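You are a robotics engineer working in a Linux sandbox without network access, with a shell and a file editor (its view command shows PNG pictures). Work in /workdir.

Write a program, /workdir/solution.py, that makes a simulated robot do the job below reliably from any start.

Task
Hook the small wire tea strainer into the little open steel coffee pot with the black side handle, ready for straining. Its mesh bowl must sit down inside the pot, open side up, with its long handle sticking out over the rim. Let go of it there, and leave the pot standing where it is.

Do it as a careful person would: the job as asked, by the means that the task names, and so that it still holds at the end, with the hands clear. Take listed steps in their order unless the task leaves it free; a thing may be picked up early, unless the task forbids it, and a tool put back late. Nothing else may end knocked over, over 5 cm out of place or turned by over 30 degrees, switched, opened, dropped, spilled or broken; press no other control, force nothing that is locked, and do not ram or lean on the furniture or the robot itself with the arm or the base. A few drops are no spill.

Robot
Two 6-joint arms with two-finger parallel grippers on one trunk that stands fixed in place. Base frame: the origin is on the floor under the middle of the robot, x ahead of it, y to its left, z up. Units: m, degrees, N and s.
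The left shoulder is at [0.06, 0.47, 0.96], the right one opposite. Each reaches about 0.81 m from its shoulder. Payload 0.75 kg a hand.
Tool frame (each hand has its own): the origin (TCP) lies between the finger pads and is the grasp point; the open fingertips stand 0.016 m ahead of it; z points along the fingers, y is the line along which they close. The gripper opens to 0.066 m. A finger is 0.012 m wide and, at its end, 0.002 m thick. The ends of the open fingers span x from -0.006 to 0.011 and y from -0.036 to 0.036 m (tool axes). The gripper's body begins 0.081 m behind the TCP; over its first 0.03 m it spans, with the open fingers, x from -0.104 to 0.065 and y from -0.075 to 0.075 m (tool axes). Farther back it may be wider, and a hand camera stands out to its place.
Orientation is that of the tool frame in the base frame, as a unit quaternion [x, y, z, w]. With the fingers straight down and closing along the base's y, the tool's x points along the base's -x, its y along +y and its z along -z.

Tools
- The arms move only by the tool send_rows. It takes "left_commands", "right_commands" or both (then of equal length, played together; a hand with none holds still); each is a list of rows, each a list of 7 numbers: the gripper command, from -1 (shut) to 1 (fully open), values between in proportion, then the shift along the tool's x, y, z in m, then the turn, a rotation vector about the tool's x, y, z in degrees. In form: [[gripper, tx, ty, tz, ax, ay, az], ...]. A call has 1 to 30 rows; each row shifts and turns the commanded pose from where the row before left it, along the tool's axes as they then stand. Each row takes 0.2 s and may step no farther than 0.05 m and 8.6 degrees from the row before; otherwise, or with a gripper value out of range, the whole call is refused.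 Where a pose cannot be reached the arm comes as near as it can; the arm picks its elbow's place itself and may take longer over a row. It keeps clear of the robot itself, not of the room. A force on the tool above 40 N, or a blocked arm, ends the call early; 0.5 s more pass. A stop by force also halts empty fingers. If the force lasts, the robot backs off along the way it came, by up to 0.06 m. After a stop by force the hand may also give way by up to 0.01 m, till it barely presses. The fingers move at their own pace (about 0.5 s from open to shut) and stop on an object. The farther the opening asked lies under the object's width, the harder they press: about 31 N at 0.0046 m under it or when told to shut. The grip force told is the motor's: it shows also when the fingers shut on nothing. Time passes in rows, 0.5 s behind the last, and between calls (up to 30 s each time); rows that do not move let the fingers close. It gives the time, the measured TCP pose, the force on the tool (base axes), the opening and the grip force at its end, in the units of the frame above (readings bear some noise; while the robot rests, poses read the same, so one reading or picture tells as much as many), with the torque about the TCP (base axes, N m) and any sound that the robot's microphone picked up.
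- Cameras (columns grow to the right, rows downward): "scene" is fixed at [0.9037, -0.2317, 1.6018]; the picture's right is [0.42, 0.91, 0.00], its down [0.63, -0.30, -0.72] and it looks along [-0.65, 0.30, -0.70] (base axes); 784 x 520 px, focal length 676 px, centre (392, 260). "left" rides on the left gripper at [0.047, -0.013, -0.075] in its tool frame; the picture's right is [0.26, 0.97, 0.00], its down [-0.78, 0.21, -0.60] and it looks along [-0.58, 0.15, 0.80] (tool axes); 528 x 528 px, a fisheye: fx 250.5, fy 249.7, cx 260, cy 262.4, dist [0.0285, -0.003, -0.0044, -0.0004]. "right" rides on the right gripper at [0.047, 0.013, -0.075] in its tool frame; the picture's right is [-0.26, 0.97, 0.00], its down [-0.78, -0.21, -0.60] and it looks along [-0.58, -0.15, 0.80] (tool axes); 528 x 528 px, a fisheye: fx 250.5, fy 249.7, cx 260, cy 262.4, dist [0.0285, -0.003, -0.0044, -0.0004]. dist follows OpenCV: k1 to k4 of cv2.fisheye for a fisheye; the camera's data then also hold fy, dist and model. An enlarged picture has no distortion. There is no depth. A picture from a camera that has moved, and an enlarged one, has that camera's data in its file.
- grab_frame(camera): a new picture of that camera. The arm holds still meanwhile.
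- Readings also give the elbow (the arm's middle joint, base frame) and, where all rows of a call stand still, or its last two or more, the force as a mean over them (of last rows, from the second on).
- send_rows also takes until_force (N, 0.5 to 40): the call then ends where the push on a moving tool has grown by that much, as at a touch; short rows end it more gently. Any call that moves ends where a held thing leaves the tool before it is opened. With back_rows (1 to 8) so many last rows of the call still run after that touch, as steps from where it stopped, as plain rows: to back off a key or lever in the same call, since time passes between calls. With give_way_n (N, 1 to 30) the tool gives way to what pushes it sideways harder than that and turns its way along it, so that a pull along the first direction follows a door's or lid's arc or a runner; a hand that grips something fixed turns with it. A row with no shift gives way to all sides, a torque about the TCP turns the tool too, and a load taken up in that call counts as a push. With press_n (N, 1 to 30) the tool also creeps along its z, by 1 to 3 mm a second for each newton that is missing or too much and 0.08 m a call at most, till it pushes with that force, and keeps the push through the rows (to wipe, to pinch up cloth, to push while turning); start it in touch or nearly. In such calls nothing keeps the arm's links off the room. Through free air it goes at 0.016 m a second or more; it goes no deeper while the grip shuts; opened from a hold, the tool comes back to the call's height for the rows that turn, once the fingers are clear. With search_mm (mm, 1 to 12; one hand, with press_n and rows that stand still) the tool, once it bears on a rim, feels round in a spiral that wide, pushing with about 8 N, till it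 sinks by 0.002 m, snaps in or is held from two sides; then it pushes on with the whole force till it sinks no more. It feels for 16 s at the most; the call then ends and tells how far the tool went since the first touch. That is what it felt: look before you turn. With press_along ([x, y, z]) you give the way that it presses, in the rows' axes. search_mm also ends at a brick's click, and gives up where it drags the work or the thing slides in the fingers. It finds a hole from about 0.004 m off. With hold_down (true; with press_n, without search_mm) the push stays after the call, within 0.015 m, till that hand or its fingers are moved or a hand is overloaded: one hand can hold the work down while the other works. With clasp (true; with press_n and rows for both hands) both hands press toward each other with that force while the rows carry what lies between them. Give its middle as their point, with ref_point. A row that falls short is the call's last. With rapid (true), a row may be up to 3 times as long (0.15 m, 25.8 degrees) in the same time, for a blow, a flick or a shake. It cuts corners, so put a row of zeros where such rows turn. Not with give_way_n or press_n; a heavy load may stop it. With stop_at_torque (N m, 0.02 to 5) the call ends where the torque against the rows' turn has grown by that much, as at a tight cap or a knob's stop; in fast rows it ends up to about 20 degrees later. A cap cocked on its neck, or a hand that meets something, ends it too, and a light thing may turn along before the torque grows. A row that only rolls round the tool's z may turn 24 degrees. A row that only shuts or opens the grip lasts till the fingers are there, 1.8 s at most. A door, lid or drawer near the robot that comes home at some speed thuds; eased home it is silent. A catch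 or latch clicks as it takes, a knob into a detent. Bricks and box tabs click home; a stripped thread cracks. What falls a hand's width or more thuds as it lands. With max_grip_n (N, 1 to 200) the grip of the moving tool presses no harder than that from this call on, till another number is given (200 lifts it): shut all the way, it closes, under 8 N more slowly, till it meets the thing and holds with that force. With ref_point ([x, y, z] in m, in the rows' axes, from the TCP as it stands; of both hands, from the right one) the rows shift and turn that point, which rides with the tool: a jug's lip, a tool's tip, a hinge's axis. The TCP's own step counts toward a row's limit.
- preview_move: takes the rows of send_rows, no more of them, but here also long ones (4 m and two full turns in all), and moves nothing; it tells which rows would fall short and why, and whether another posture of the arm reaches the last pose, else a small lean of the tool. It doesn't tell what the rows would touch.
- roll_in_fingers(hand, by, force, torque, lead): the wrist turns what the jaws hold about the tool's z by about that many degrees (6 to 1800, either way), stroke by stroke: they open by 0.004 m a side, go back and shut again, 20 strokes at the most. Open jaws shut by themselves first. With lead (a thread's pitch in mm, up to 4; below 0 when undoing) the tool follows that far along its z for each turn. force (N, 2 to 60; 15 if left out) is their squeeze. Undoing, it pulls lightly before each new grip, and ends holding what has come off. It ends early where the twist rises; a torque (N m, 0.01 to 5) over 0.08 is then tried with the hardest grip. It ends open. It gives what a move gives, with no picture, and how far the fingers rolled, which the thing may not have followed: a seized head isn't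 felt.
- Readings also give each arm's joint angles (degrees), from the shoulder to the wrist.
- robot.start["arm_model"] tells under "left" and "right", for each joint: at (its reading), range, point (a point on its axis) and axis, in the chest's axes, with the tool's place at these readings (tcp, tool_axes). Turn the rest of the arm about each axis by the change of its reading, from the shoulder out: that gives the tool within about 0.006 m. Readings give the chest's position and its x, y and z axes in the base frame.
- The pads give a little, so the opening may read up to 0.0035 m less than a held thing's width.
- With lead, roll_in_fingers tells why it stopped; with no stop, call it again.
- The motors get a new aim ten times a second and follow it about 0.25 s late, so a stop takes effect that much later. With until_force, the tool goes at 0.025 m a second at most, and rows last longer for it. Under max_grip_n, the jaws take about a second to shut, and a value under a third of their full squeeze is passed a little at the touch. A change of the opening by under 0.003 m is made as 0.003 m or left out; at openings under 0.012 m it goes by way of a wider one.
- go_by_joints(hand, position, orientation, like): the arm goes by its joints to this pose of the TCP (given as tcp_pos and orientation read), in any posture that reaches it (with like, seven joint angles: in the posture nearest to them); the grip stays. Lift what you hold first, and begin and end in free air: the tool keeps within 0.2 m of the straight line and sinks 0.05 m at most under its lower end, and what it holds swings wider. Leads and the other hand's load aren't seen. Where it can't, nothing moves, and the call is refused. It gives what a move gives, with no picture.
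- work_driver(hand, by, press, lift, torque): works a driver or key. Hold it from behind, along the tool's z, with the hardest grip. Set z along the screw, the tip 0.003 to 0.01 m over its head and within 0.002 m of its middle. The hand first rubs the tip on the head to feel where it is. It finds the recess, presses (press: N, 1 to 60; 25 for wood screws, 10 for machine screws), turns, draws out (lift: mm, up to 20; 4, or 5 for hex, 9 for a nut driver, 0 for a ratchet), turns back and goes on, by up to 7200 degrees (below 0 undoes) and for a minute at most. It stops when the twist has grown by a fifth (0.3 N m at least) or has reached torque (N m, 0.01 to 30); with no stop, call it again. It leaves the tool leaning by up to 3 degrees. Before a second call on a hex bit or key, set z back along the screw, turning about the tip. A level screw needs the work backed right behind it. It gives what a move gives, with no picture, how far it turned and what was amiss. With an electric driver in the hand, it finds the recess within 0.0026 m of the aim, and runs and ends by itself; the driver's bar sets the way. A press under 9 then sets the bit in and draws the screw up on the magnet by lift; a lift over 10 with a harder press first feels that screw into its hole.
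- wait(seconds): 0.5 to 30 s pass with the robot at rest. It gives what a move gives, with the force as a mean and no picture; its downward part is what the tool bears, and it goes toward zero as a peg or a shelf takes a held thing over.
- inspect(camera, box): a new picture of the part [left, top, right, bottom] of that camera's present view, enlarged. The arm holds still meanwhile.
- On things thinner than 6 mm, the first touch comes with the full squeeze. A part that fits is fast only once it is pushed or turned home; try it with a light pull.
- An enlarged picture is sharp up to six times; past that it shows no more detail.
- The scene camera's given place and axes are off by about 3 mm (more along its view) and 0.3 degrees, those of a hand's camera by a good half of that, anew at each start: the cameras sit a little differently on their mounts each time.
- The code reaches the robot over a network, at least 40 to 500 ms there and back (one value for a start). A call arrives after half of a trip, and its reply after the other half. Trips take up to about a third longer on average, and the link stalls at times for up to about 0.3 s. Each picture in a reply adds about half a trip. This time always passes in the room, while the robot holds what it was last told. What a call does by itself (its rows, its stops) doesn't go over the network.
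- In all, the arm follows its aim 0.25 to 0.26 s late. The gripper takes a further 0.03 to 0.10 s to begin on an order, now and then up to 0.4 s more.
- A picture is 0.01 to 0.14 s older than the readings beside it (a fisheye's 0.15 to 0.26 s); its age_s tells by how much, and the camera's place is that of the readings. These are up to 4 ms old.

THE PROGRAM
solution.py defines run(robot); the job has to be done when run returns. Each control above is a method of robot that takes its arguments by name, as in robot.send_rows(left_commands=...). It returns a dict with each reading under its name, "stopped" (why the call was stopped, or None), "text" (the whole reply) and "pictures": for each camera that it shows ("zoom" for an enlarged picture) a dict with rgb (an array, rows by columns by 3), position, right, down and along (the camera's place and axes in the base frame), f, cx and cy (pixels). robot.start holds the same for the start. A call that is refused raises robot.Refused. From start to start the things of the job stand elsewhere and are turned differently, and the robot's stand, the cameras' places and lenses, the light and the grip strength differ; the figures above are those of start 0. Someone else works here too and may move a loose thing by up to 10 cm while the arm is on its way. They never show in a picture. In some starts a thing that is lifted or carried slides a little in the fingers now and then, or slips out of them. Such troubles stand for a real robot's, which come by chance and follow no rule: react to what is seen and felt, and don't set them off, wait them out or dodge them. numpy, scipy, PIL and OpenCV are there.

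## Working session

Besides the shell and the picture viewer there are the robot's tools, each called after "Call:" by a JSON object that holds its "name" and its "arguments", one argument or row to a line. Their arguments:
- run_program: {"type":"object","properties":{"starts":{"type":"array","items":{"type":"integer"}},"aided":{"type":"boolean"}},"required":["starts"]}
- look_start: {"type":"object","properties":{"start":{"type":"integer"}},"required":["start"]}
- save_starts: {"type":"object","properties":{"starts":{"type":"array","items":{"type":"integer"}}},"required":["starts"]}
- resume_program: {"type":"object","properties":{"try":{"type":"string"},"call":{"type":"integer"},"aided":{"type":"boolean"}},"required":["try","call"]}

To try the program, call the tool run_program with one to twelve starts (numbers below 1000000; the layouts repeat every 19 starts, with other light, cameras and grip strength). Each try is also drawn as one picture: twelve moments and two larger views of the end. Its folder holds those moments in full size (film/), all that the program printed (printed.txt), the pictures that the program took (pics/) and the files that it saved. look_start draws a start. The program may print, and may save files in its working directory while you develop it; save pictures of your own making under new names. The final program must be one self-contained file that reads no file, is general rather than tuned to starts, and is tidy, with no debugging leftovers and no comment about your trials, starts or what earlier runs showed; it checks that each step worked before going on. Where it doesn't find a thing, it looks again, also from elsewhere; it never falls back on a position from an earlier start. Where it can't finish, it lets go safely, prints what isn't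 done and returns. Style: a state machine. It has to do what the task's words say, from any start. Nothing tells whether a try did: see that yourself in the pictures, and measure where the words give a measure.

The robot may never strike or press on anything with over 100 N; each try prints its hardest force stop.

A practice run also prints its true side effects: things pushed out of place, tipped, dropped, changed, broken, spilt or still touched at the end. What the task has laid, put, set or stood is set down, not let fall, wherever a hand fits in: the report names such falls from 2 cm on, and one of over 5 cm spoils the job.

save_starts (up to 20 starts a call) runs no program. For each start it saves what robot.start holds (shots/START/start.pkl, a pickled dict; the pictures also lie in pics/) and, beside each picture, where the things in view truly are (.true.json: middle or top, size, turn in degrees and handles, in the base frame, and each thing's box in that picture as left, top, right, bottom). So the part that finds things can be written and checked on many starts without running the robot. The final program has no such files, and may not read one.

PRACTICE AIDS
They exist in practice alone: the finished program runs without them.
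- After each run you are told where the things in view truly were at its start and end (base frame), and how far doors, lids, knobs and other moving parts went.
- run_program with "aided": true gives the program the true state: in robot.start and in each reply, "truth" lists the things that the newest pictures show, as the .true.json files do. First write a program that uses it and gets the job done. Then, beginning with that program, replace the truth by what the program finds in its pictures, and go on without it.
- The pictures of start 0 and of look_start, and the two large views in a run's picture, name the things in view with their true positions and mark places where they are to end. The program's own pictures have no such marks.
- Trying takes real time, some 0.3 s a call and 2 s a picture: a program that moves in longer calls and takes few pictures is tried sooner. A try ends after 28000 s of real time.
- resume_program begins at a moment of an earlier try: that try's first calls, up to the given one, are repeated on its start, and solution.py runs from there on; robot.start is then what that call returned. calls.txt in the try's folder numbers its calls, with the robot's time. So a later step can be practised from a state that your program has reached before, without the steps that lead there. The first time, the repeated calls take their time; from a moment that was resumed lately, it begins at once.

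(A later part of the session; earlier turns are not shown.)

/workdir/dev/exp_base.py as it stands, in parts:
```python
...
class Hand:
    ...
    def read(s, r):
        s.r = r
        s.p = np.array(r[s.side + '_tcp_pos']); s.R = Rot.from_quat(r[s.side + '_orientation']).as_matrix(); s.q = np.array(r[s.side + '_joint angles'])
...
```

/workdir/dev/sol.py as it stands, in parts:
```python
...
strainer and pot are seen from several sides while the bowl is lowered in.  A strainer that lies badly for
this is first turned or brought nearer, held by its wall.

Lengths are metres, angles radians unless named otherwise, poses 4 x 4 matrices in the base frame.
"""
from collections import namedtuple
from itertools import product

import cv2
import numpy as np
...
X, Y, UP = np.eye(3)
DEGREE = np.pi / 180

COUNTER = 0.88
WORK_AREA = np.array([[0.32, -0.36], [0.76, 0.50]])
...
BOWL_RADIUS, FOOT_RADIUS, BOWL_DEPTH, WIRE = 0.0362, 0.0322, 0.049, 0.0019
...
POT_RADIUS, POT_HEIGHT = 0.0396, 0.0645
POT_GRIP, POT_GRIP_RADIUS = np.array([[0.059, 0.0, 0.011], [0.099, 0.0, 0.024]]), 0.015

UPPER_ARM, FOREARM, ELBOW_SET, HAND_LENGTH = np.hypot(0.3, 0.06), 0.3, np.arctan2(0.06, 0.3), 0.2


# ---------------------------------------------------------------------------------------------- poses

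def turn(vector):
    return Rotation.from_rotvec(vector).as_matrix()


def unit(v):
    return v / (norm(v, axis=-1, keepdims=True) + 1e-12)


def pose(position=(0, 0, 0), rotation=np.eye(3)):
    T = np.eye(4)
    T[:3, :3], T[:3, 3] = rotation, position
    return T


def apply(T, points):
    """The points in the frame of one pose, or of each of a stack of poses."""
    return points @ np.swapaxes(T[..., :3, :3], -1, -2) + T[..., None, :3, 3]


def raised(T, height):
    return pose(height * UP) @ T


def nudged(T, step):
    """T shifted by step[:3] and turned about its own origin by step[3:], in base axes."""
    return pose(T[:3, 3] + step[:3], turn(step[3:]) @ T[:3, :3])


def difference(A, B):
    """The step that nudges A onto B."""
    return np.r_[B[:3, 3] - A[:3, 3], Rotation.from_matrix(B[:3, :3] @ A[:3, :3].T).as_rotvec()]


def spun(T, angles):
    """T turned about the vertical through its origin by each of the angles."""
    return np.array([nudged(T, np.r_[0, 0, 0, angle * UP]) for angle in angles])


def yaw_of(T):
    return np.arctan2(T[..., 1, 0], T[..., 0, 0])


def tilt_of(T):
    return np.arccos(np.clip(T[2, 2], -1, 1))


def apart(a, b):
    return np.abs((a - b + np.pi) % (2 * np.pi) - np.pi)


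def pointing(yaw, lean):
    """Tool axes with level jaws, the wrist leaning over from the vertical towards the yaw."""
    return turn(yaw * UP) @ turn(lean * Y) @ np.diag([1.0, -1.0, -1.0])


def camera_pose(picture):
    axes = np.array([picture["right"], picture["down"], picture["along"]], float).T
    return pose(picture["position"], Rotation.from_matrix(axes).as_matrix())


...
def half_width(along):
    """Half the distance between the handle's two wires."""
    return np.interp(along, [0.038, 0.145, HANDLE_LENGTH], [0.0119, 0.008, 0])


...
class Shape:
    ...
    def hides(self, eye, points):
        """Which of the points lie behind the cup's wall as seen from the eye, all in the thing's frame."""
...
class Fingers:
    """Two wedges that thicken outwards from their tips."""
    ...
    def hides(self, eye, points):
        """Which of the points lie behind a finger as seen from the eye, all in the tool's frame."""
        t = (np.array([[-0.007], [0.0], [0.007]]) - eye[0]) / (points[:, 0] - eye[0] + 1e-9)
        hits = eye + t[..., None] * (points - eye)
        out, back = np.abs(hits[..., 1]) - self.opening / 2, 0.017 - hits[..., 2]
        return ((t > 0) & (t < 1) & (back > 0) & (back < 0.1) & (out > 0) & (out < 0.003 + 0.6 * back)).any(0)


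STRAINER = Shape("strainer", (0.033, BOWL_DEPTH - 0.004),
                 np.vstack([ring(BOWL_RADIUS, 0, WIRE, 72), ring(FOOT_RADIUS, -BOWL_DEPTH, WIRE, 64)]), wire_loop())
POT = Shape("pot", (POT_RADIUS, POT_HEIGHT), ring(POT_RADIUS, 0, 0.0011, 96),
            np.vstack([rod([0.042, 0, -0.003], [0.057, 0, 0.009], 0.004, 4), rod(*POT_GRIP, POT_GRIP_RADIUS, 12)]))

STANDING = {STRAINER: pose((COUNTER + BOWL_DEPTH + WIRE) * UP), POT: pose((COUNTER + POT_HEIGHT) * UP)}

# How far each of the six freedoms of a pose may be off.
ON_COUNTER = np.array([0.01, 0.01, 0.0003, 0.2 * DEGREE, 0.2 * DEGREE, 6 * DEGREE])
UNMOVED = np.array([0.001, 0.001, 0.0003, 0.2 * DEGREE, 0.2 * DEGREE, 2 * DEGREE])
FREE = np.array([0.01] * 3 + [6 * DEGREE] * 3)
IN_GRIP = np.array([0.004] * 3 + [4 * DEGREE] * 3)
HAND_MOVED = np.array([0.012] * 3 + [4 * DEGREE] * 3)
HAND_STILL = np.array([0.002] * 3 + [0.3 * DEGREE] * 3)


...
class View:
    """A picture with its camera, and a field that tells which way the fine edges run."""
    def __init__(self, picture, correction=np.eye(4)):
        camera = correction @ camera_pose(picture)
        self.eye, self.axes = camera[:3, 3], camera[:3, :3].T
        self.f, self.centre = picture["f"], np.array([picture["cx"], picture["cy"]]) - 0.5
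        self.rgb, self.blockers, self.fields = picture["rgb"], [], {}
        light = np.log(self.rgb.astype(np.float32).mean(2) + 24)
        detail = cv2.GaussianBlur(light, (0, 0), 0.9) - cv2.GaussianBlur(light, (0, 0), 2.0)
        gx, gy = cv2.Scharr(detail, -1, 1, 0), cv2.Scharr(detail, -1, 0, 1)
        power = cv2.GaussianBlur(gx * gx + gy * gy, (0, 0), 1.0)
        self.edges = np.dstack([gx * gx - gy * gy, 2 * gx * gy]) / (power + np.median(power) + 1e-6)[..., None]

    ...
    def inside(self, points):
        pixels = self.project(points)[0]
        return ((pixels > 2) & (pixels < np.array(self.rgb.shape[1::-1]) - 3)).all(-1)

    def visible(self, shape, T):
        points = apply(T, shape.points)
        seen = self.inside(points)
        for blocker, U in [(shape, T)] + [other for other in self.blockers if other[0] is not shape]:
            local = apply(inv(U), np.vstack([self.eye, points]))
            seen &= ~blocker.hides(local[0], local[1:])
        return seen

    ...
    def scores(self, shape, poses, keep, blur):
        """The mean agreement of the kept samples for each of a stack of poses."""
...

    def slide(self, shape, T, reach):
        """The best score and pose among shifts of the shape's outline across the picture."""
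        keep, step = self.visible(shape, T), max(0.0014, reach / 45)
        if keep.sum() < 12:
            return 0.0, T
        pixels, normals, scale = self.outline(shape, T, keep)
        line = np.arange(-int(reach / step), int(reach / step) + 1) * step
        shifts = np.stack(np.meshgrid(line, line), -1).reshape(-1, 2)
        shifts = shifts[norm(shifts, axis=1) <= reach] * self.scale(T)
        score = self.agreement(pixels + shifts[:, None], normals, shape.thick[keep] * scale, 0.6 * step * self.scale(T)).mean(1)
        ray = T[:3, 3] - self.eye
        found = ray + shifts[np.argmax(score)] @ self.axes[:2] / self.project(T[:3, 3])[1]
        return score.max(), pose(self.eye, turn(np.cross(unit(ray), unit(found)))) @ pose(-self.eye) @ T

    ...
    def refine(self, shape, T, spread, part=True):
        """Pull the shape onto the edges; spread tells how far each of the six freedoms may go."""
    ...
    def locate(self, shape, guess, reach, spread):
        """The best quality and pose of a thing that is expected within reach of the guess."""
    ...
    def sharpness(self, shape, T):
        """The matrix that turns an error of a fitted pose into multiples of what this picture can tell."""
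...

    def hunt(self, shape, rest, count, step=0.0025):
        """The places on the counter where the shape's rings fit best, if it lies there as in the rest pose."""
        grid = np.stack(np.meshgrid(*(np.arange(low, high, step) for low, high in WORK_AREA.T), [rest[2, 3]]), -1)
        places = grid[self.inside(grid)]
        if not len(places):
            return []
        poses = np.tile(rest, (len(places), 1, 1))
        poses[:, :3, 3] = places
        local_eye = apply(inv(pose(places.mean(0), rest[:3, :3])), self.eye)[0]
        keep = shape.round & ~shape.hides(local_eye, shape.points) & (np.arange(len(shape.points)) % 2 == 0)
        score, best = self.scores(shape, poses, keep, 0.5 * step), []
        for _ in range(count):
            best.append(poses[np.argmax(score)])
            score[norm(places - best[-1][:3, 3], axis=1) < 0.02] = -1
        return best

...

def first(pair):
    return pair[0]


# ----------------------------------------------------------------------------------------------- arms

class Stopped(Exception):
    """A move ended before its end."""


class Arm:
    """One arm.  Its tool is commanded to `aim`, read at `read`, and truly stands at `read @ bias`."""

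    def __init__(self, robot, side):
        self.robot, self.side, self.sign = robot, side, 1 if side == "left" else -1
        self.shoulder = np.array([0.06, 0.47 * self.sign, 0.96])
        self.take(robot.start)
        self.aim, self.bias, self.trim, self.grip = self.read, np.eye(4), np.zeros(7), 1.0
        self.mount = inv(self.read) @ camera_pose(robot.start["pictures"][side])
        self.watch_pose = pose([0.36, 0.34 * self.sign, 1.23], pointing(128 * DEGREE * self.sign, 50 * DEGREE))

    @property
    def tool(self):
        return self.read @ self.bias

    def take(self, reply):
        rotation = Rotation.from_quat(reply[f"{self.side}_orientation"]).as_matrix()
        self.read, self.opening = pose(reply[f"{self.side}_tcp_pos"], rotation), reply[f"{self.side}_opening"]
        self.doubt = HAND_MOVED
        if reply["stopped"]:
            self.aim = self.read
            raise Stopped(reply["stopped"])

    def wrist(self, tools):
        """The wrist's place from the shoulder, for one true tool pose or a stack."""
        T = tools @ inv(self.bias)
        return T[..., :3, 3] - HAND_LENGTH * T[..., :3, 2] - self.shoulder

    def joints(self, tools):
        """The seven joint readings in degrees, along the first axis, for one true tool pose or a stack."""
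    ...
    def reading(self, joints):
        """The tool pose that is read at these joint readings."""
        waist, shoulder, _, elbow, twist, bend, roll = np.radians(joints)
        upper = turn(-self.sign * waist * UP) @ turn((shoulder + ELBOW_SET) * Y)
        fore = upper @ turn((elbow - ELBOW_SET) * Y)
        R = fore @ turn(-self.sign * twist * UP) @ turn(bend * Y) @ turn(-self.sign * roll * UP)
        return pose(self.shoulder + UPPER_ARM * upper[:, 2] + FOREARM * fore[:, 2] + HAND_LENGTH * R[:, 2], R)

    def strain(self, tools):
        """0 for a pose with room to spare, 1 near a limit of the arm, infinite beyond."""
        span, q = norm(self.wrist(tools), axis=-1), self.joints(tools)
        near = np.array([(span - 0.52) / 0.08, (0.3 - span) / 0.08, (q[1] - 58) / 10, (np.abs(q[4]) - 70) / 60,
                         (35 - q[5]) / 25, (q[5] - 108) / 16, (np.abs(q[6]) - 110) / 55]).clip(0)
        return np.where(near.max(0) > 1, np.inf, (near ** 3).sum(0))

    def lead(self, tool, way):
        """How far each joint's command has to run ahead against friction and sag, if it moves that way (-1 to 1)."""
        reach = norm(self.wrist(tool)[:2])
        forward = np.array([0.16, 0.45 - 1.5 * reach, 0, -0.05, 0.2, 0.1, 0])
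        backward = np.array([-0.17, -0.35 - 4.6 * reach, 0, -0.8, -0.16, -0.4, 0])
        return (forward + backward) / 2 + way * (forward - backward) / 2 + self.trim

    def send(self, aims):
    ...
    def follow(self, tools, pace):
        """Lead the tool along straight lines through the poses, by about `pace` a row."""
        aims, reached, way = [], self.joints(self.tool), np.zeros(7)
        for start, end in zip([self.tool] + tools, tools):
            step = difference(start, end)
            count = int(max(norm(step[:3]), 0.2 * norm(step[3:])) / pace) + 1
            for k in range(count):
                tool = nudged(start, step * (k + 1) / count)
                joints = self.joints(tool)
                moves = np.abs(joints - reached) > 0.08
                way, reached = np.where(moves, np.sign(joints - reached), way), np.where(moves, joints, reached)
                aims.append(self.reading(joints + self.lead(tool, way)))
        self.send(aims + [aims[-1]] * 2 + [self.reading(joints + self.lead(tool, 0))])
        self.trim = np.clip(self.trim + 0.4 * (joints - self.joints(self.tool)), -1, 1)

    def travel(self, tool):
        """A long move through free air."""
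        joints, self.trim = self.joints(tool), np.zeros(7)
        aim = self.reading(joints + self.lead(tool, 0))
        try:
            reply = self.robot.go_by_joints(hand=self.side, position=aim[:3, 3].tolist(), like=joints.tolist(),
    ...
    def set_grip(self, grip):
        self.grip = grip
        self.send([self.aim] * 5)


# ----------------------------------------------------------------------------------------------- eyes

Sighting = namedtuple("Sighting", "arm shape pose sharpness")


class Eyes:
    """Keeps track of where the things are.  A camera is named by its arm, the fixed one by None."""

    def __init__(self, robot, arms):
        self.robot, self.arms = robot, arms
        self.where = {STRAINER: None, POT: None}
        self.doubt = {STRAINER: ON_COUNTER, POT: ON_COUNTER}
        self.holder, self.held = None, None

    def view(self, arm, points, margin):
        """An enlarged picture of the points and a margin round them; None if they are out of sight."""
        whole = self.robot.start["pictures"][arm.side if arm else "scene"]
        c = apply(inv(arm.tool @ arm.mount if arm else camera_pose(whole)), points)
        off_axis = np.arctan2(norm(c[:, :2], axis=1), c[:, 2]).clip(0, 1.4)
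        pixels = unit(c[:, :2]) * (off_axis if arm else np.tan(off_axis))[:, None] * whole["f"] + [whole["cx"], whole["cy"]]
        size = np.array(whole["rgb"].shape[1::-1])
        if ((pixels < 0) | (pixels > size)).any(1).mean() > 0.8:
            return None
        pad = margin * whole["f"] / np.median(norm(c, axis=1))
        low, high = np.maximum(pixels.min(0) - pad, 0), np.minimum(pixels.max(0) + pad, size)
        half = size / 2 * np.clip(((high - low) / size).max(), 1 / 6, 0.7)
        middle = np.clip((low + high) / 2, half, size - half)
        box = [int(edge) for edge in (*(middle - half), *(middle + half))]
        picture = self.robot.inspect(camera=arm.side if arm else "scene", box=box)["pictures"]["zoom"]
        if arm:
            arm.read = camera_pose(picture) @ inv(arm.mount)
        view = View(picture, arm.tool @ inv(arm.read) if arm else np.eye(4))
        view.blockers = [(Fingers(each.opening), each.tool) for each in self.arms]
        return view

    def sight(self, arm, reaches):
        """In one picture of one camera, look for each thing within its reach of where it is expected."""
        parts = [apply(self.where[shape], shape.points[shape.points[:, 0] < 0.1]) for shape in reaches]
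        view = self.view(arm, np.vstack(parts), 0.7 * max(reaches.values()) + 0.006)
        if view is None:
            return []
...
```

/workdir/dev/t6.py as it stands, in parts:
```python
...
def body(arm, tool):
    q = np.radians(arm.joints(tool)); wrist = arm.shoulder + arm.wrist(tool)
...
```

```bash
cd /workdir/dev; cp sol.py sol_v1.py; python - <<'EOF'
s = open('sol.py').read()
def sub(old, new):
    global s
    assert s.count(old) == 1, (s.count(old), old)
    s = s.replace(old, new)

sub('''this is first turned or brought nearer, held by its wall.
''', '''this is first turned, brought nearer or stood up again.
''')
sub('''from collections import namedtuple
from itertools import product
''', '''from collections import namedtuple
from contextlib import suppress
from itertools import combinations, product, takewhile
''')
sub('''UPPER_ARM, FOREARM, ELBOW_SET, HAND_LENGTH = np.hypot(0.3, 0.06), 0.3, np.arctan2(0.06, 0.3), 0.2
''', '''UPPER_ARM, FOREARM, ELBOW_SET, HAND_LENGTH = np.hypot(0.3, 0.06), 0.3, np.arctan2(0.06, 0.3), 0.2
HAND_POINTS = np.array([[x, side * y, z] for x in (-0.008, 0.011) for side in (-1, 1)
                        for y, z in ((0.01, 0.016), (0.036, 0.016), (0.055, -0.02), (0.07, -0.05))]
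                       + [[x, y, -0.081] for x in np.linspace(-0.104, 0.065, 5) for y in np.linspace(-0.075, 0.075, 5)])

# Where the left hand waits and watches the counter from: x, y, z, and yaw and lean in degrees.
POSTS = [(0.36, 0.34, 1.23, 128, 50), (0.28, 0.27, 1.23, 145, 50), (0.34, 0.46, 1.14, 125, 60)]
''')
sub('''def yaw_of(T):''', '''def tumbled(T, pivot):
    """T tipped about the pivot towards every side, by up to a right angle."""
    angles = np.arange(-88, 89, 8) * DEGREE
    return [pose(pivot, turn([a, b, 0])) @ pose(-pivot) @ T for a, b in product(angles, angles) if np.hypot(a, b) < np.pi / 2]


def tipped(up):
    """The least rotation that makes this direction point up."""
    return Rotation.align_vectors([UP], [unit(np.array(up, float))])[0].as_matrix()


def yaw_of(T):''')
sub('''def apart(a, b):
    return np.abs((a - b + np.pi) % (2 * np.pi) - np.pi)
''', '''def gap(A, B):
    """How far apart two poses are over the counter."""
    return norm(A[..., :2, 3] - B[..., :2, 3], axis=-1)
''')
sub('''STANDING = {STRAINER: pose((COUNTER + BOWL_DEPTH + WIRE) * UP), POT: pose((COUNTER + POT_HEIGHT) * UP)}

# How far each of the six freedoms of a pose may be off.
ON_COUNTER = np.array([0.01, 0.01, 0.0003, 0.2 * DEGREE, 0.2 * DEGREE, 6 * DEGREE])
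UNMOVED = np.array([0.001, 0.001, 0.0003, 0.2 * DEGREE, 0.2 * DEGREE, 2 * DEGREE])
FREE = np.array([0.01] * 3 + [6 * DEGREE] * 3)
IN_GRIP = np.array([0.004] * 3 + [4 * DEGREE] * 3)
HAND_MOVED = np.array([0.012] * 3 + [4 * DEGREE] * 3)
HAND_STILL = np.array([0.002] * 3 + [0.3 * DEGREE] * 3)
''', '''
def grounded(rotation, place=(0, 0)):
    """The strainer turned like this, just touching the counter."""
    return pose([*place, COUNTER + WIRE - (STRAINER.points @ rotation[2]).min()], rotation)


# The ways in which a thing can rest on the counter; the first is standing.
RESTS = {POT: [pose((COUNTER + POT_HEIGHT) * UP)],
         STRAINER: [grounded(tipped(up)) for up in (UP, (-0.2, 0.976, 0.08), (-0.2, -0.976, 0.08))]}


def settled(shape, T):
    """The nearest pose in which the thing rests on the counter."""
    rest = max(RESTS[shape], key=lambda each: each[2, :3] @ T[2, :3])
    return pose([*T[:2, 3], 0], turn((yaw_of(T) - yaw_of(rest)) * UP)) @ rest


# How far each of the six freedoms of a pose may be off.
ON_COUNTER = np.array([0.02, 0.02, 0.0003, 0.2 * DEGREE, 0.2 * DEGREE, 6 * DEGREE])
UNMOVED = np.array([0.001, 0.001, 0.0003, 0.2 * DEGREE, 0.2 * DEGREE, 2 * DEGREE])
FREE = np.array([0.01] * 3 + [6 * DEGREE] * 3)
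IN_GRIP = np.array([0.005] * 3 + [5 * DEGREE] * 3)
HAND_TRAVELLED = np.array([0.012] * 3 + [4 * DEGREE] * 3)
HAND_MOVED = np.array([0.005] * 3 + [1.5 * DEGREE] * 3)
HAND_STILL = np.array([0.002] * 3 + [0.3 * DEGREE] * 3)
''')
sub('''        seen = self.inside(points)
''', '''        seen = self.inside(points) & (norm(points - self.eye, axis=1) > 0.06)
''')
sub('''    def slide(self, shape, T, reach):
        """The best score and pose among shifts of the shape's outline across the picture."""
        keep, step = self.visible(shape, T), max(0.0014, reach / 45)''', '''    def slide(self, shape, T, reach, part=True):
        """The best score and pose among shifts of the shape's outline across the picture."""
        keep, step = self.visible(shape, T) & part, max(0.0014, reach / 45)''')
sub('''        return score.max(), pose(self.eye, turn(np.cross(unit(ray), unit(found)))) @ pose(-self.eye) @ T''',
    '''        return score.max() * np.sqrt(keep.sum()), pose(self.eye, turn(np.cross(unit(ray), unit(found)))) @ pose(-self.eye) @ T''')
a, b = s.index('    def hunt('), s.index('def first(')
s = s[:a] + '''    def hunt(self, shape, rests, step=0.0025):
        """The poses at which the shape's rings fit best, if it lies on the counter in one of these ways."""
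        found = []
        for rest in rests:
            grid = np.stack(np.meshgrid(*(np.arange(low, high, step) for low, high in WORK_AREA.T), [rest[2, 3]]), -1)
            places = grid[self.inside(grid)]
            if len(places):
                poses = np.tile(rest, (len(places), 1, 1))
                poses[:, :3, 3] = places
                local_eye = apply(inv(pose(places.mean(0), rest[:3, :3])), self.eye)[0]
                keep = shape.round & ~shape.hides(local_eye, shape.points) & (np.arange(len(shape.points)) % 2 == 0)
                score = self.scores(shape, poses, keep, 0.5 * step) * np.sqrt(keep.sum())
                found += [(score[k], poses[k]) for k in np.argsort(score)[-200:]]
        return distinct(found, 0.02, 3)

    def complete(self, shape, T, spread):
        """From a pose that fits the rings, find the handle: the poorer of both parts' qualities, and the pose."""
        T = self.refine(shape, T, spread, shape.round)
        turned = T @ spun(np.eye(4), np.arange(0, 360, 1.0) * DEGREE)
        T = self.refine(shape, turned[np.argmax(self.scores(shape, turned, ~shape.round, 0.001))], spread)
        return min(self.quality(shape, T, shape.round), self.quality(shape, T, ~shape.round)), T


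''' + s[b:]
sub('''def first(pair):
    return pair[0]
''', '''def first(pair):
    return pair[0]


def distinct(scored, spacing, count):
    """The best few of the scored poses that lie well apart."""
    best = []
    for _, T in sorted(scored, key=first, reverse=True):
        if len(best) < count and all(gap(T, other) > spacing for other in best):
            best.append(T)
    return best
''')
sub('''        self.take(robot.start)
        self.aim, self.bias, self.trim, self.grip = self.read, np.eye(4), np.zeros(7), 1.0
        self.mount = inv(self.read) @ camera_pose(robot.start["pictures"][side])
        self.watch_pose = pose([0.36, 0.34 * self.sign, 1.23], pointing(128 * DEGREE * self.sign, 50 * DEGREE))
''', '''        self.bias, self.doubt, self.trim, self.grip, self.adrift = np.eye(4), HAND_TRAVELLED, np.zeros(7), 1.0, False
        self.take(robot.start)
        self.aim, self.mount = self.read, inv(self.read) @ camera_pose(robot.start["pictures"][side])
        self.posts = [pose([x, y * self.sign, z], pointing(yaw * DEGREE * self.sign, lean * DEGREE)) for x, y, z, yaw, lean in POSTS]
''')
sub('''        self.doubt = HAND_MOVED
        if reply["stopped"]:
            self.aim = self.read
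            raise Stopped(reply["stopped"])
''', '''        if reply["stopped"]:
            self.aim, self.adrift = self.reading(self.joints(self.tool) + self.lead(self.tool, 0)), True
            raise Stopped(reply["stopped"])
''')
sub('''    def strain(self, tools):''', '''    def body(self, tool):
        """Points along the arm and round its hand."""
        waist, shoulder = np.radians(self.joints(tool)[:2])
        elbow = self.shoulder + UPPER_ARM * (turn(-self.sign * waist * UP) @ turn((shoulder + ELBOW_SET) * Y))[:, 2]
        corners = [self.shoulder, elbow, self.shoulder + self.wrist(tool), tool[:3, 3]]
        return np.vstack([*np.linspace(corners[:-1], corners[1:], 6), apply(tool, HAND_POINTS)])

    def strain(self, tools):''')
sub('''        self.send(aims + [aims[-1]] * 2 + [self.reading(joints + self.lead(tool, 0))])
        self.trim = np.clip(self.trim + 0.4 * (joints - self.joints(self.tool)), -1, 1)

    def travel(self, tool):
        """A long move through free air."""
        joints, self.trim = self.joints(tool), np.zeros(7)
        aim = self.reading(joints + self.lead(tool, 0))
''', '''        self.doubt = HAND_MOVED
        self.send(aims + [aims[-1]] * 2 + [self.reading(joints + self.lead(tool, 0))])
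        self.trim = np.clip(self.trim + 0.4 * (joints - self.joints(self.tool)), -1, 1)
        if self.adrift:
            self.travel(tool)

    def travel(self, tool):
        """A move through free air by the joints.  It also settles what the aim is after a stop."""
        joints, self.trim, self.adrift, self.doubt = self.joints(tool), np.zeros(7), False, HAND_TRAVELLED
        aim = self.reading(joints + self.lead(tool, 0))
''')
s = s[:s.index('# ----------------------------------------------------------------------------------------------- eyes')]
s += '''# ----------------------------------------------------------------------------------------------- eyes

Sighting = namedtuple("Sighting", "arm shape pose sharpness ray")


def sighting(arm, view, shape, T):
    return Sighting(arm, shape, T, view.sharpness(shape, T), unit(T[:3, 3] - view.eye))


def crossed(sightings, shape):
    """Whether the thing was seen from two clearly different sides."""
    rays = [seen.ray for seen in sightings if seen.shape is shape]
    return any(a @ b < np.cos(30 * DEGREE) for a, b in combinations(rays, 2))


class Eyes:
    """Keeps track of where the things are.  A camera is named by its arm, the fixed one by None."""

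    def __init__(self, robot, arms):
        self.robot, self.arms = robot, arms
        self.where, self.doubt, self.freedom = {}, {}, {}
        self.holder, self.held = None, None

    def place(self, shape):
        """Where the thing is expected now."""
        if shape is STRAINER and self.holder:
            self.where[shape] = self.holder.tool @ self.held
        return self.where[shape]

    def expect(self, shape, T, freedom):
        """Note that a thing lies loose at about this pose."""
        self.where[shape] = settled(shape, T) if freedom is ON_COUNTER else T
        self.doubt[shape] = self.freedom[shape] = freedom

    def view(self, arm, points, margin):
        """An enlarged picture of the points and a margin round them; None if they are out of sight."""
        whole = self.robot.start["pictures"][arm.side if arm else "scene"]
        c = apply(inv(arm.tool @ arm.mount if arm else camera_pose(whole)), points)
        off_axis = np.arctan2(norm(c[:, :2], axis=1), c[:, 2]).clip(0, 1.4)
        pixels = unit(c[:, :2]) * (off_axis if arm else np.tan(off_axis))[:, None] * whole["f"] + [whole["cx"], whole["cy"]]
        size = np.array(whole["rgb"].shape[1::-1])
        if ((pixels < 0) | (pixels > size)).any(1).mean() > 0.8:
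            return None
        pad = margin * whole["f"] / np.median(norm(c, axis=1))
        low, high = np.maximum(pixels.min(0) - pad, 0), np.minimum(pixels.max(0) + pad, size)
        half = size / 2 * np.clip(((high - low) / size).max(), 1 / 6, 0.7)
        middle = np.clip((low + high) / 2, half, size - half)
        box = [int(edge) for edge in (*(middle - half), *(middle + half))]
        picture = self.robot.inspect(camera=arm.side if arm else "scene", box=box)["pictures"]["zoom"]
        if arm:
            arm.read = camera_pose(picture) @ inv(arm.mount)
        view = View(picture, arm.tool @ inv(arm.read) if arm else np.eye(4))
        view.blockers = {shape: self.place(shape) for shape in self.where}
        view.blockers.update({Fingers(each.opening): each.tool for each in self.arms})
        return view

    def sight(self, arm, reaches):
        """In one picture of one camera, look for each thing within its reach of where it is expected."""
        parts = [apply(self.place(shape), shape.points[shape.points[:, 0] < 0.1]) for shape in reaches]
        view, sightings = self.view(arm, np.vstack(parts), 0.7 * max(reaches.values()) + 0.006), []
        for shape, reach in reaches.items() if view else ():
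            quality, T = view.locate(shape, self.place(shape), reach, FREE)
            if min(quality, view.quality(shape, T, shape.round)) > 0.28 and view.visible(shape, T).sum() > 50:
                view.blockers[shape] = T
                sightings.append(sighting(arm, view, shape, T))
        return sightings

    def measure(self, reaches, cameras):
        """Look at the things with as many of the cameras as it takes; returns what was seen."""
        sightings = []
        for arm in cameras:
            if not all(crossed(sightings, shape) for shape in reaches):
                sightings += self.sight(arm, reaches)
        self.fuse(sightings)
        return sightings

    def fuse(self, sightings):
        """Move the things and the hands so that they fit the sightings best."""
        before = {**{shape: self.place(shape) for shape in self.where}, **{arm: arm.tool for arm in self.arms}}
        doubt = {**self.doubt, **{arm: arm.doubt for arm in self.arms}}

        def placed(steps):
            return {key: nudged(T, step) for (key, T), step in zip(before.items(), steps.reshape(-1, 6))}

        def misfits(steps):
            now = placed(steps)
            expected = {**before, STRAINER: now[self.holder] @ self.held} if self.holder else before
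            out = [difference(expected[key], now[key]) / doubt[key] for key in now]
            for seen in sightings:
                shift = before[seen.arm] @ inv(now[seen.arm]) if seen.arm else np.eye(4)
                out.append(seen.sharpness @ difference(seen.pose, shift @ now[seen.shape]))
            return np.concatenate(out)

        after = placed(least_squares(misfits, np.zeros(6 * len(before)), loss="soft_l1", f_scale=2, x_scale=0.01).x)
        self.where = {shape: after[shape] for shape in self.where}
        for arm in self.arms:
            arm.bias = inv(arm.read) @ after[arm]
        if self.holder:
            self.held = inv(self.holder.tool) @ self.where[STRAINER]

    def adopt(self, seen):
        """Take over what one camera shows of a loose thing."""
        self.doubt[seen.shape] = self.freedom[seen.shape]
        self.fuse([seen])
        self.doubt[seen.shape] = UNMOVED

    def confirm(self, shape, arm):
        """Whether the camera shows a loose thing about where it is expected."""
        sightings = self.sight(arm, {shape: 0.012})
        for seen in sightings:
            self.adopt(seen)
        return bool(sightings)

    def take_bearings(self, arm, shapes):
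        """Learn from one of the things how a resting hand's camera truly points."""
        for shape in shapes if arm.doubt is HAND_TRAVELLED else ():
            sightings = self.sight(arm, {shape: 0.16 * norm(self.place(shape)[:3, 3] - arm.tool[:3, 3])})
            if sightings:
                self.fuse(sightings)
                arm.doubt = HAND_STILL
                return

    def recognise(self, arm, shape, view, hints, spread):
        """Check hints at the thing's rings, in a second picture aimed at each; the sighting, or None."""
        for T in hints:
            T = view.refine(shape, T, spread, shape.round)
            if view.quality(shape, T, shape.round) > 0.3:
                close = self.view(arm, T[None, :3, 3], shape.points[:, 0].max()) or view
                quality, T = close.complete(shape, T, spread)
                if quality > 0.25 and (close.visible(shape, T) & ~shape.round).sum() > 8:
                    return sighting(arm, close, shape, T)
        return None

    def search(self, shape, arm, place, rests):
        """Whether the camera shows the thing resting on the counter near the place."""
        view = self.view(arm, place[None], 0.13)
        rests = [raised(rest, height) for rest in rests for height in ((-0.025, 0, 0.025) if arm else (0,))]
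        seen = view and self.recognise(arm, shape, view, view.hunt(shape, rests), FREE if arm else ON_COUNTER)
        if seen:
            self.expect(shape, seen.pose, ON_COUNTER)
            self.adopt(seen)
        return bool(seen)

    def scan(self, cameras, T, pivot):
        """The strainer's pose, if a camera shows it tipped any way about the pivot from this pose."""
        for arm in cameras:
            view = self.view(arm, pivot[None], 0.13)
            slid = [view.slide(STRAINER, guess, 0.04, STRAINER.round) for guess in tumbled(T, pivot)] if view else []
            seen = self.recognise(arm, STRAINER, view, distinct(slid, 0.006, 5), FREE)
            if seen:
                return seen.pose
        return None

    def find_again(self, shape, cameras):
        """Whether a loose thing is still where it was, or has been moved or has fallen near there."""
        last, standing = self.place(shape), RESTS[shape][:1]
        if any(self.confirm(shape, arm) for arm in cameras):
            return True
        if shape is STRAINER and gap(last, self.place(POT)) < 0.12:
            T = self.scan(cameras[:2], raised(self.place(POT), 0.01), self.place(POT)[:3, 3])
            if T is not None and gap(T, self.place(POT)) < 0.06:
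                self.expect(shape, T, FREE)
                return True
        place, lying = np.r_[last[:2, 3], COUNTER + 0.04], [T for rest in RESTS[shape][1:2] for T in spun(rest, ROUND)]
        return any(self.search(shape, arm, place, rests) for arm in cameras for rests in (standing, lying) if rests)

    def find(self, shape, cameras):
        """Whether a loose thing is found: near its last place, where the whole picture hints at it, or anywhere."""
        if shape in self.where and self.find_again(shape, cameras):
            return True
        standing = RESTS[shape][:1]
        hints = View(self.robot.grab_frame(camera="scene")["pictures"]["scene"]).hunt(shape, standing)
        tiles = [np.array([x, y, COUNTER]) for x in (0.44, 0.64) for y in np.arange(-0.26, 0.5, 0.17)]
        looks = [(None, T[:3, 3]) for T in hints] + list(product(cameras, tiles))
        return any(self.search(shape, arm, place, standing) for arm, place in looks)

    def find_held(self, cameras):
        """Whether the strainer is seen at the hand that took it, even if it has swung in the fingers."""
        if self.measure({STRAINER: 0.025}, cameras):
            return True
        T = self.scan(cameras[:2], self.place(STRAINER), self.holder.tool[:3, 3])
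        if T is not None:
            self.held = inv(self.holder.tool) @ T
        return T is not None and bool(self.measure({STRAINER: 0.04}, cameras))

    def post(self, arm):
        """The first of the arm's posts at which it does not hide the things from the fixed camera."""
        eye = camera_pose(self.robot.start["pictures"]["scene"])[:3, 3]
        rays = unit(np.vstack([apply(self.place(shape), shape.points[::12]) for shape in self.where]) - eye)
        room = [norm(np.cross(arm.body(T)[:, None] - eye, rays), axis=-1).min() for T in arm.posts]
        return arm.posts[np.argmax(np.minimum(room, 0.08))]


# ------------------------------------------------------------------------------------------- planning

Grasp = namedtuple("Grasp", "tool width cost")  # The tool's pose in the strainer's frame.
Goals = namedtuple("Goals", "poses costs in_pot")  # The costs are those of what is left to do from there.
Plan = namedtuple("Plan", "arm grasp goal in_pot")

# Across both wires of the handle; on the bowl's wall; and flat on the handle, for a strainer on its side.
HANDLE_GRASPS = [Grasp(pose([along, 0, -0.001], pointing(0, lean * DEGREE)), 2 * half_width(along) + 0.0015,
                       ((along - 0.1) / 0.05) ** 2 + ((lean - 36) / 30) ** 2)
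                 for along in (0.09, 0.1, 0.11, 0.12, 0.13) for lean in (18, 24, 30, 36, 42, 47)]
WALL_GRASPS = [Grasp(pose(turn(azimuth * UP) @ [BOWL_RADIUS, 0, -0.002], pointing(azimuth + side * np.pi / 2, lean * DEGREE)),
                     0.006, 0.3 + ((lean - 25) / 40) ** 2)
               for azimuth in np.arange(60, 301, 15) * DEGREE for side in (-1, 1) for lean in (15, 25, 35, 45)]
FLAT_GRASPS = [Grasp(pose([0.065, side * 0.006, 0], tipped(-side * Y) @ pointing(0, lean * DEGREE)), 0.002, ((lean - 20) / 40) ** 2)
               for side in (-1, 1) for lean in (-10, 0, 10, 20, 30)]

# Let go while it leans like this on its foot, the strainer rocks upright by itself.
LEANING = [tipped((0.25, side * 0.35, 0.9)) for side in (-1, 1)]

STRAINER_POINTS = STRAINER.points[::6]
POT_TOPS = [(np.zeros(3), POT_RADIUS)] + [(place + POT_GRIP_RADIUS * UP, POT_GRIP_RADIUS) for place in np.linspace(*POT_GRIP, 3)]
HOVER = 0.02  # The gap under the strainer while it is carried.


def headroom(pot, points, margin=0.018):
    """How far the points, along the last axis but one, stay above the counter and the pot."""
    floor = COUNTER
    for top, radius in POT_TOPS:
        top = apply(pot, top)[0]
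        floor = np.maximum(floor, np.where(norm(points[..., :2] - top[:2], axis=-1) < radius + margin, top[2], 0))
    return (points[..., 2] - floor).min(-1)


def effort(arm, tools, pot, lift):
    """The cost of tool poses that have to be reached from, or left for, a place that much higher."""
    cost = arm.strain(tools) + arm.strain(raised(tools, lift))
    return np.where(headroom(pot, apply(tools, HAND_POINTS)) > 0.012, cost, np.inf)


def swing(starts, ends):
    """The cost of turning the held strainer."""
    angle = np.arccos(np.clip(((starts[..., :3, :3] * ends[..., :3, :3]).sum((-1, -2)) - 1) / 2, -1, 1))
    return np.where(angle < 140 * DEGREE, 0.1 * angle ** 2, np.inf)


def route(start, goal, hold, pot):
    """Tool poses that carry the strainer from over the start to over the goal, clear of the pot."""
    step = difference(start, goal)
    stations = np.array([nudged(start, share * step) for share in np.linspace(0, 1, 9)])
    points = apply(stations, np.vstack([STRAINER_POINTS, apply(hold, HAND_POINTS)]))
    lowest = np.pad(stations[:, 2, 3] - headroom(pot, points, 0.03), 1, "edge")
    heights = np.max([lowest[:-2], lowest[1:-1], lowest[2:]], 0) + HOVER
    stations[:, 2, 3] = np.maximum(heights, min(start[2, 3], heights[-1]))
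    return stations @ hold


def seats(pot):
    """The strainer's poses in the pot, its handle well away from the pot's."""
    return Goals(spun(pot, np.arange(50, 311, 5) * DEGREE), 0, True)


def spots(strainer, pot, home, rotation, cost):
    """Poses on the counter, turned any way: where the strainer is, and between its home and the pot."""
    way = home[:2, 3] - pot[:2, 3]
    places = [strainer[:2, 3]] + [pot[:2, 3] + far * unit(way) for far in np.arange(max(norm(way), 0.15), 0.1, -0.04)]
    poses = np.concatenate([spun(grounded(rotation, place), ROUND) for place in places])
    free = headroom(pot, apply(poses, STRAINER_POINTS), 0.025) > -0.001
    return Goals(poses, np.where(free, cost + 2 * gap(poses, strainer), np.inf), False)


def cheapest(choices, strainer, pot, all_goals):
    """The best plan that an arm can follow all the way with one of the choices of arm and grasp, or None."""
    options = []
    for arm, grasp in choices:
        pick = grasp.cost + effort(arm, strainer @ grasp.tool, pot, 0.06 * (grasp.width is not None))
        for goals in all_goals if np.isfinite(pick) else ():
            put = effort(arm, goals.poses @ grasp.tool, pot, BOWL_DEPTH + HOVER if goals.in_pot else 2 * HOVER)
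            costs = pick + swing(strainer, goals.poses) + put + goals.costs
            options += [(costs[k], Plan(arm, grasp, goals.poses[k], goals.in_pot))
                        for k in np.argsort(costs)[:12] if np.isfinite(costs[k])]
    for _, plan in sorted(options, key=first):
        tools = route(strainer, plan.goal, plan.grasp.tool, pot)
        if np.isfinite(plan.arm.strain(tools[1:])).all() and np.abs(np.diff(plan.arm.joints(tools))).max() < 60:
            return plan
    return None


def make_plan(arms, strainer, pot, home):
    """The cheapest next carry: into the pot, or to a spot from where that can be done."""
    ends = seats(pot)

    def finishing(starts):
        turning = swing(starts[:, None], ends.poses)
        return np.min([grasp.cost + effort(arm, starts @ grasp.tool, pot, 0.06)
                       + (turning + effort(arm, ends.poses @ grasp.tool, pot, BOWL_DEPTH + HOVER)).min(1)
                       for arm, grasp in product(arms, HANDLE_GRASPS)], 0)

    onward = finishing(spots(strainer, pot, home, np.eye(3), 0).poses)
    if tilt_of(strainer) > 60 * DEGREE:
        leaning = [spots(strainer, pot, home, rotation, 0.3 * np.minimum(onward, 5)) for rotation in LEANING]
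        return cheapest(product(arms, FLAT_GRASPS), strainer, pot, leaning)
    upright = spots(strainer, pot, home, np.eye(3), 1.5 + onward)
    return cheapest(product(arms, HANDLE_GRASPS + WALL_GRASPS), strainer, pot, [ends, upright])


# -------------------------------------------------------------------------------------- state machine

class Job:
    """Each state is a method that does one step, checks it, and returns the next state."""

    PATIENCE = 150  # States, after which the strainer is only put back and let go.

    def __init__(self, robot):
        self.robot, self.arms = robot, [Arm(robot, "left"), Arm(robot, "right")]
        self.eyes = Eyes(robot, self.arms)
        self.arm, self.helper = self.arms
        self.plan, self.home, self.trouble = None, None, "it took too many tries"
        self.steps, self.lookouts = 0, list(zip(*(arm.posts for arm in self.arms)))

    def run(self):
        state = self.survey
        while state:
            self.steps += 1
            try:
                state = state() if self.steps < self.PATIENCE + 15 else self.give_up()
            except (Stopped, self.robot.Refused, np.linalg.LinAlgError) as error:
                state = self.failed(f"a step was cut short ({error})", self.lift if self.eyes.holder else self.release)

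    @property
    def strainer(self):
        return self.eyes.place(STRAINER)

    @property
    def pot(self):
        return self.eyes.place(POT)

    @property
    def cameras(self):
        return [None, self.helper, self.arm]

    @property
    def hold(self):
        """The tool's pose in the frame of the held strainer."""
        return inv(self.eyes.held)

    def failed(self, trouble, state):
        self.trouble = trouble
        print(f"Trouble: {trouble}.")
        return state

    def go_to_post(self, arm):
        post = self.eyes.post(arm) if self.eyes.where else arm.posts[0]
        if norm(post[:3, 3] - arm.tool[:3, 3]) > 0.05:
            arm.travel(post)

    def replan(self, all_goals):
        """The best plan for the strainer as it now lies in the fingers."""
        return cheapest([(self.arm, Grasp(self.hold, None, 0))], self.strainer, self.pot, all_goals)

    def in_fingers(self):
        x, y, z = apply(self.eyes.held, STRAINER.points).T
        return ((np.abs(x) < 0.012) & (np.abs(y) < self.arm.opening / 2 + 0.006) & (z > -0.035) & (z < 0.019)).any()

    def seated(self):
        """Whether the bowl hangs upright in the pot, with the handle over the rim."""
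        bowl, handle = apply(self.strainer, np.array([[0, 0, 0], 0.08 * X]))[:, 2] - self.pot[2, 3]
        return gap(self.strainer, self.pot) < 0.008 and tilt_of(self.strainer) < 15 * DEGREE and bowl < 0.008 and handle > -0.002

    def survey(self):
        """With empty hands: find both things, and see whether the job is done."""
        for shape in (POT, STRAINER):
            if not self.eyes.find(shape, self.cameras):
                return self.failed(f"the {shape.name} was not found", self.look_elsewhere)
        if self.eyes.freedom[STRAINER] is FREE:
            self.eyes.doubt[STRAINER] = FREE
            self.eyes.measure({STRAINER: 0.02, POT: 0}, self.cameras)
            self.eyes.doubt[STRAINER] = UNMOVED
            return self.finish if self.seated() else self.failed("the strainer does not sit right in the pot", self.choose)
        self.home = self.strainer if self.home is None else self.home
        return self.choose

    def look_elsewhere(self):
        if not self.lookouts:
            return self.give_up
        for arm, post in zip(self.arms, self.lookouts.pop()):
            arm.travel(post)
            self.eyes.take_bearings(arm, list(self.eyes.where))
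        return self.survey

    def choose(self):
        if self.steps > self.PATIENCE:
            return self.give_up
        self.plan = make_plan(self.arms, self.strainer, self.pot, self.home)
        if self.plan is None:
            return self.failed("no grasp brings the strainer to the pot", self.give_up)
        self.arm, self.helper = sorted(self.arms, key=lambda arm: arm is not self.plan.arm)
        return self.approach

    def approach(self):
        eyes = self.eyes
        self.go_to_post(self.helper)
        self.arm.travel(raised(self.strainer @ self.plan.grasp.tool, 0.11))
        unseen = [shape for shape in (POT, STRAINER) if not eyes.confirm(shape, None)]
        eyes.take_bearings(self.helper, sorted((POT, STRAINER), key=lambda shape: shape in unseen))
        for shape in unseen:
            if not eyes.confirm(shape, self.helper):
                return self.failed(f"the {shape.name} is no longer seen at its place", self.retreat)
        return self.align

    def align(self):
        """Come down round the grasp in stages, all but the last corrected by the hand's own camera."""
        arm, goal = self.arm, self.strainer @ self.plan.grasp.tool
        stages = [(0.05, 0.04, 15 * DEGREE), (0.025, 0.006, 3 * DEGREE), (0.0, 0.004, 2.5 * DEGREE)]
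        stage = 0
        for _ in range(9):
            height, shift, angle = stages[stage]
            arm.follow([raised(goal, height)], 0.008)
            if height:
                seen = self.eyes.sight(arm, {STRAINER: 0.04 if stage == 0 else 0.01})
                if not seen:
                    return self.failed("the hand's camera does not see the strainer", self.retreat)
                arm.bias = inv(arm.read) @ self.strainer @ inv(seen[0].pose) @ arm.tool
            error = difference(arm.tool, raised(goal, height))
            if norm(error[:3]) < shift and norm(error[3:]) < angle:
                stage += 1
                if stage == len(stages):
                    return self.grip
        return self.failed("the hand does not come into line", self.retreat)

    def grip(self):
        self.arm.set_grip(-1.0)
        if abs(self.arm.opening - self.plan.grasp.width) > 0.004:
            return self.failed("the fingers did not get hold", self.release)
        self.eyes.held = inv(self.arm.tool) @ self.strainer
        self.eyes.holder, self.eyes.doubt[STRAINER] = self.arm, IN_GRIP
        return self.lift

    def lift(self):
        """Raise the strainer clear of what is under it, and see how it lies in the fingers."""
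        for _ in range(4):
            room = headroom(self.pot, apply(self.strainer, STRAINER_POINTS))
            if room < HOVER / 2 or self.arm.adrift:
                self.arm.follow([raised(self.arm.tool, max(HOVER - room, 0.005))], 0.008)
            seen = self.eyes.find_held(self.cameras)
            if self.arm.opening < 0.004 and not (seen and self.in_fingers()):
                return self.failed("the strainer has left the fingers", self.release)
            if not seen:
                return self.failed("the held strainer is not seen", self.put_back)
            if headroom(self.pot, apply(self.strainer, STRAINER_POINTS)) > HOVER / 2:
                return self.carry if self.steps < self.PATIENCE else self.put_back
        return self.failed("the strainer does not come along", self.release)

    def carry(self):
        """Go one leg of the way, after a fresh look at the pot."""
        if not self.eyes.find(POT, self.cameras):
            return self.failed("the pot was not found", self.put_back)
        goal = self.plan.goal
        free = headroom(self.pot, apply(goal, STRAINER_POINTS)) > -0.001
        plan = self.replan([seats(self.pot) if self.plan.in_pot else Goals(goal[None], 0 if free else np.inf, False)])
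        if plan is None:
            return self.failed("the goal is out of reach with this hold", self.put_back)
        self.plan, tools = plan, route(self.strainer, plan.goal, self.hold, self.pot)
        leg = list(takewhile(lambda tool: gap(tool, tools[0]) < 0.15, tools))
        self.arm.follow(leg, 0.015)
        if len(leg) < len(tools):
            return self.lift
        return self.insert if plan.in_pot else self.set_down

    def insert(self):
        """Lower the bowl in stages, each checked against the pot's rim from several sides."""
        stages = [(BOWL_DEPTH + HOVER, 0.025), (BOWL_DEPTH + 0.008, 0.002), (0.03, 0.003), (0.008, 0.004)]
        stage = 0
        for _ in range(12):
            height, tolerance = stages[stage]
            depth = min(height, BOWL_DEPTH)
            if stage:
                level = tilt_of(self.strainer) < 2.5 * DEGREE or stage > 1
                axes = (self.strainer if level else self.plan.goal)[:3, :3]
                self.arm.follow([pose(self.pot[:3, 3] + (height - depth) * UP + depth * axes[:, 2], axes) @ self.hold], 0.007)
            seen = self.eyes.measure({STRAINER: 0.012 if stage else 0.025, POT: 0 if stage else 0.01}, self.cameras)
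            if not any(a.arm is b.arm for a, b in combinations(seen, 2)):
                return self.failed("strainer and pot are not seen together", self.lift)
            entering = apply(self.strainer, -depth * UP)[0] - self.pot[:3, 3] - (height - depth) * UP
            if tilt_of(self.strainer) > 9 * DEGREE or (stage > 1 and np.abs(entering).max() > 0.009) or self.arm.opening < 0.004:
                return self.failed("the strainer has shifted in the fingers", self.lift)
            if norm(entering[:2]) < tolerance and (tilt_of(self.strainer) < 5 * DEGREE or stage != 1):
                stage += 1
                if stage == len(stages):
                    self.eyes.expect(STRAINER, raised(self.strainer, -height), FREE)
                    return self.release
        return self.failed("the bowl does not come into line with the pot", self.lift)

    def put_back(self):
        """Take the strainer to the counter, as nearly upright as the hold allows."""
        as_held = tipped(self.strainer[2, :3])
        ways = [(np.eye(3), 0), (LEANING[0], 2), (LEANING[1], 2), (as_held, 8)]
        plan = self.replan([spots(self.strainer, self.pot, self.home, rotation, cost) for rotation, cost in ways])
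        self.plan = plan or Plan(self.arm, None, grounded(self.strainer[:3, :3], self.home[:2, 3]), False)
        self.arm.follow(list(route(self.strainer, self.plan.goal, self.hold, self.pot)), 0.015)
        return self.set_down

    def set_down(self):
        for height in (0.018, 0.003):
            if not self.eyes.find_held(self.cameras) and self.arm.opening < 0.004:
                return self.failed("the strainer has left the fingers", self.release)
            goal = self.plan.goal if self.replan([Goals(self.plan.goal[None], 0, False)]) else None
            goal = grounded(self.strainer[:3, :3], self.strainer[:2, 3]) if goal is None else goal
            self.arm.follow([raised(goal, height) @ self.hold], 0.007)
        self.eyes.expect(STRAINER, goal, ON_COUNTER)
        return self.release

    def release(self):
        if self.eyes.holder and self.eyes.doubt[STRAINER] is IN_GRIP:
            self.eyes.expect(STRAINER, self.strainer, ON_COUNTER)
        self.eyes.holder = None
        self.arm.set_grip(1.0)
        return self.retreat

    def retreat(self):
        """Draw the open hand back and up, and out of the cameras' way."""
        back = self.arm.tool @ pose(-0.03 * UP)
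        self.arm.follow([back, raised(back, max(COUNTER + 0.15 - back[2, 3], 0))], 0.012)
        self.go_to_post(self.arm)
        return self.survey

    def finish(self):
        print("Done: the strainer sits in the pot.")

    def give_up(self):
        with suppress(Stopped, self.robot.Refused):
            if self.eyes.holder:
                self.release()
                self.retreat()
        print(f"Not done: the strainer is not hooked into the pot, because {self.trouble}.")


def run(robot):
    Job(robot).run()
'''
sub('''        for blocker, U in [(shape, T)] + [other for other in self.blockers if other[0] is not shape]:''', '''        for blocker, U in {**self.blockers, shape: T}.items():''')
sub('''picture["rgb"], [], {}''', '''picture["rgb"], {}, {}''')
sub('''DEGREE = np.pi / 180
''', '''DEGREE = np.pi / 180
ROUND = np.arange(0, 360, 10) * DEGREE
''')
open('sol.py', 'w').write(s)
EOF
python -W error -c "import sol; print([r.round(3)[:3] for r in sol.RESTS[sol.STRAINER]]); print(sol.FLAT_GRASPS[-1].tool.round(2))"; wc sol.py
```

```text
[array([[1.   , 0.   , 0.   , 0.   ],
       [0.   , 1.   , 0.   , 0.   ],
       [0.   , 0.   , 1.   , 0.931]]), array([[ 0.963,  0.181,  0.2  ,  0.   ],
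       [ 0.181,  0.117, -0.977,  0.   ],
       [-0.2  ,  0.977,  0.08 ,  0.918]]), array([[ 0.963, -0.181,  0.2  ,  0.   ],
       [-0.181,  0.117,  0.977,  0.   ],
       [-0.2  , -0.977,  0.08 ,  0.918]])]
[[ 0.87  0.   -0.5   0.06]
 [-0.5  -0.   -0.87  0.01]
 [-0.    1.   -0.    0.  ]
 [ 0.    0.    0.    1.  ]]
 1029  6312 51900 sol.py
```

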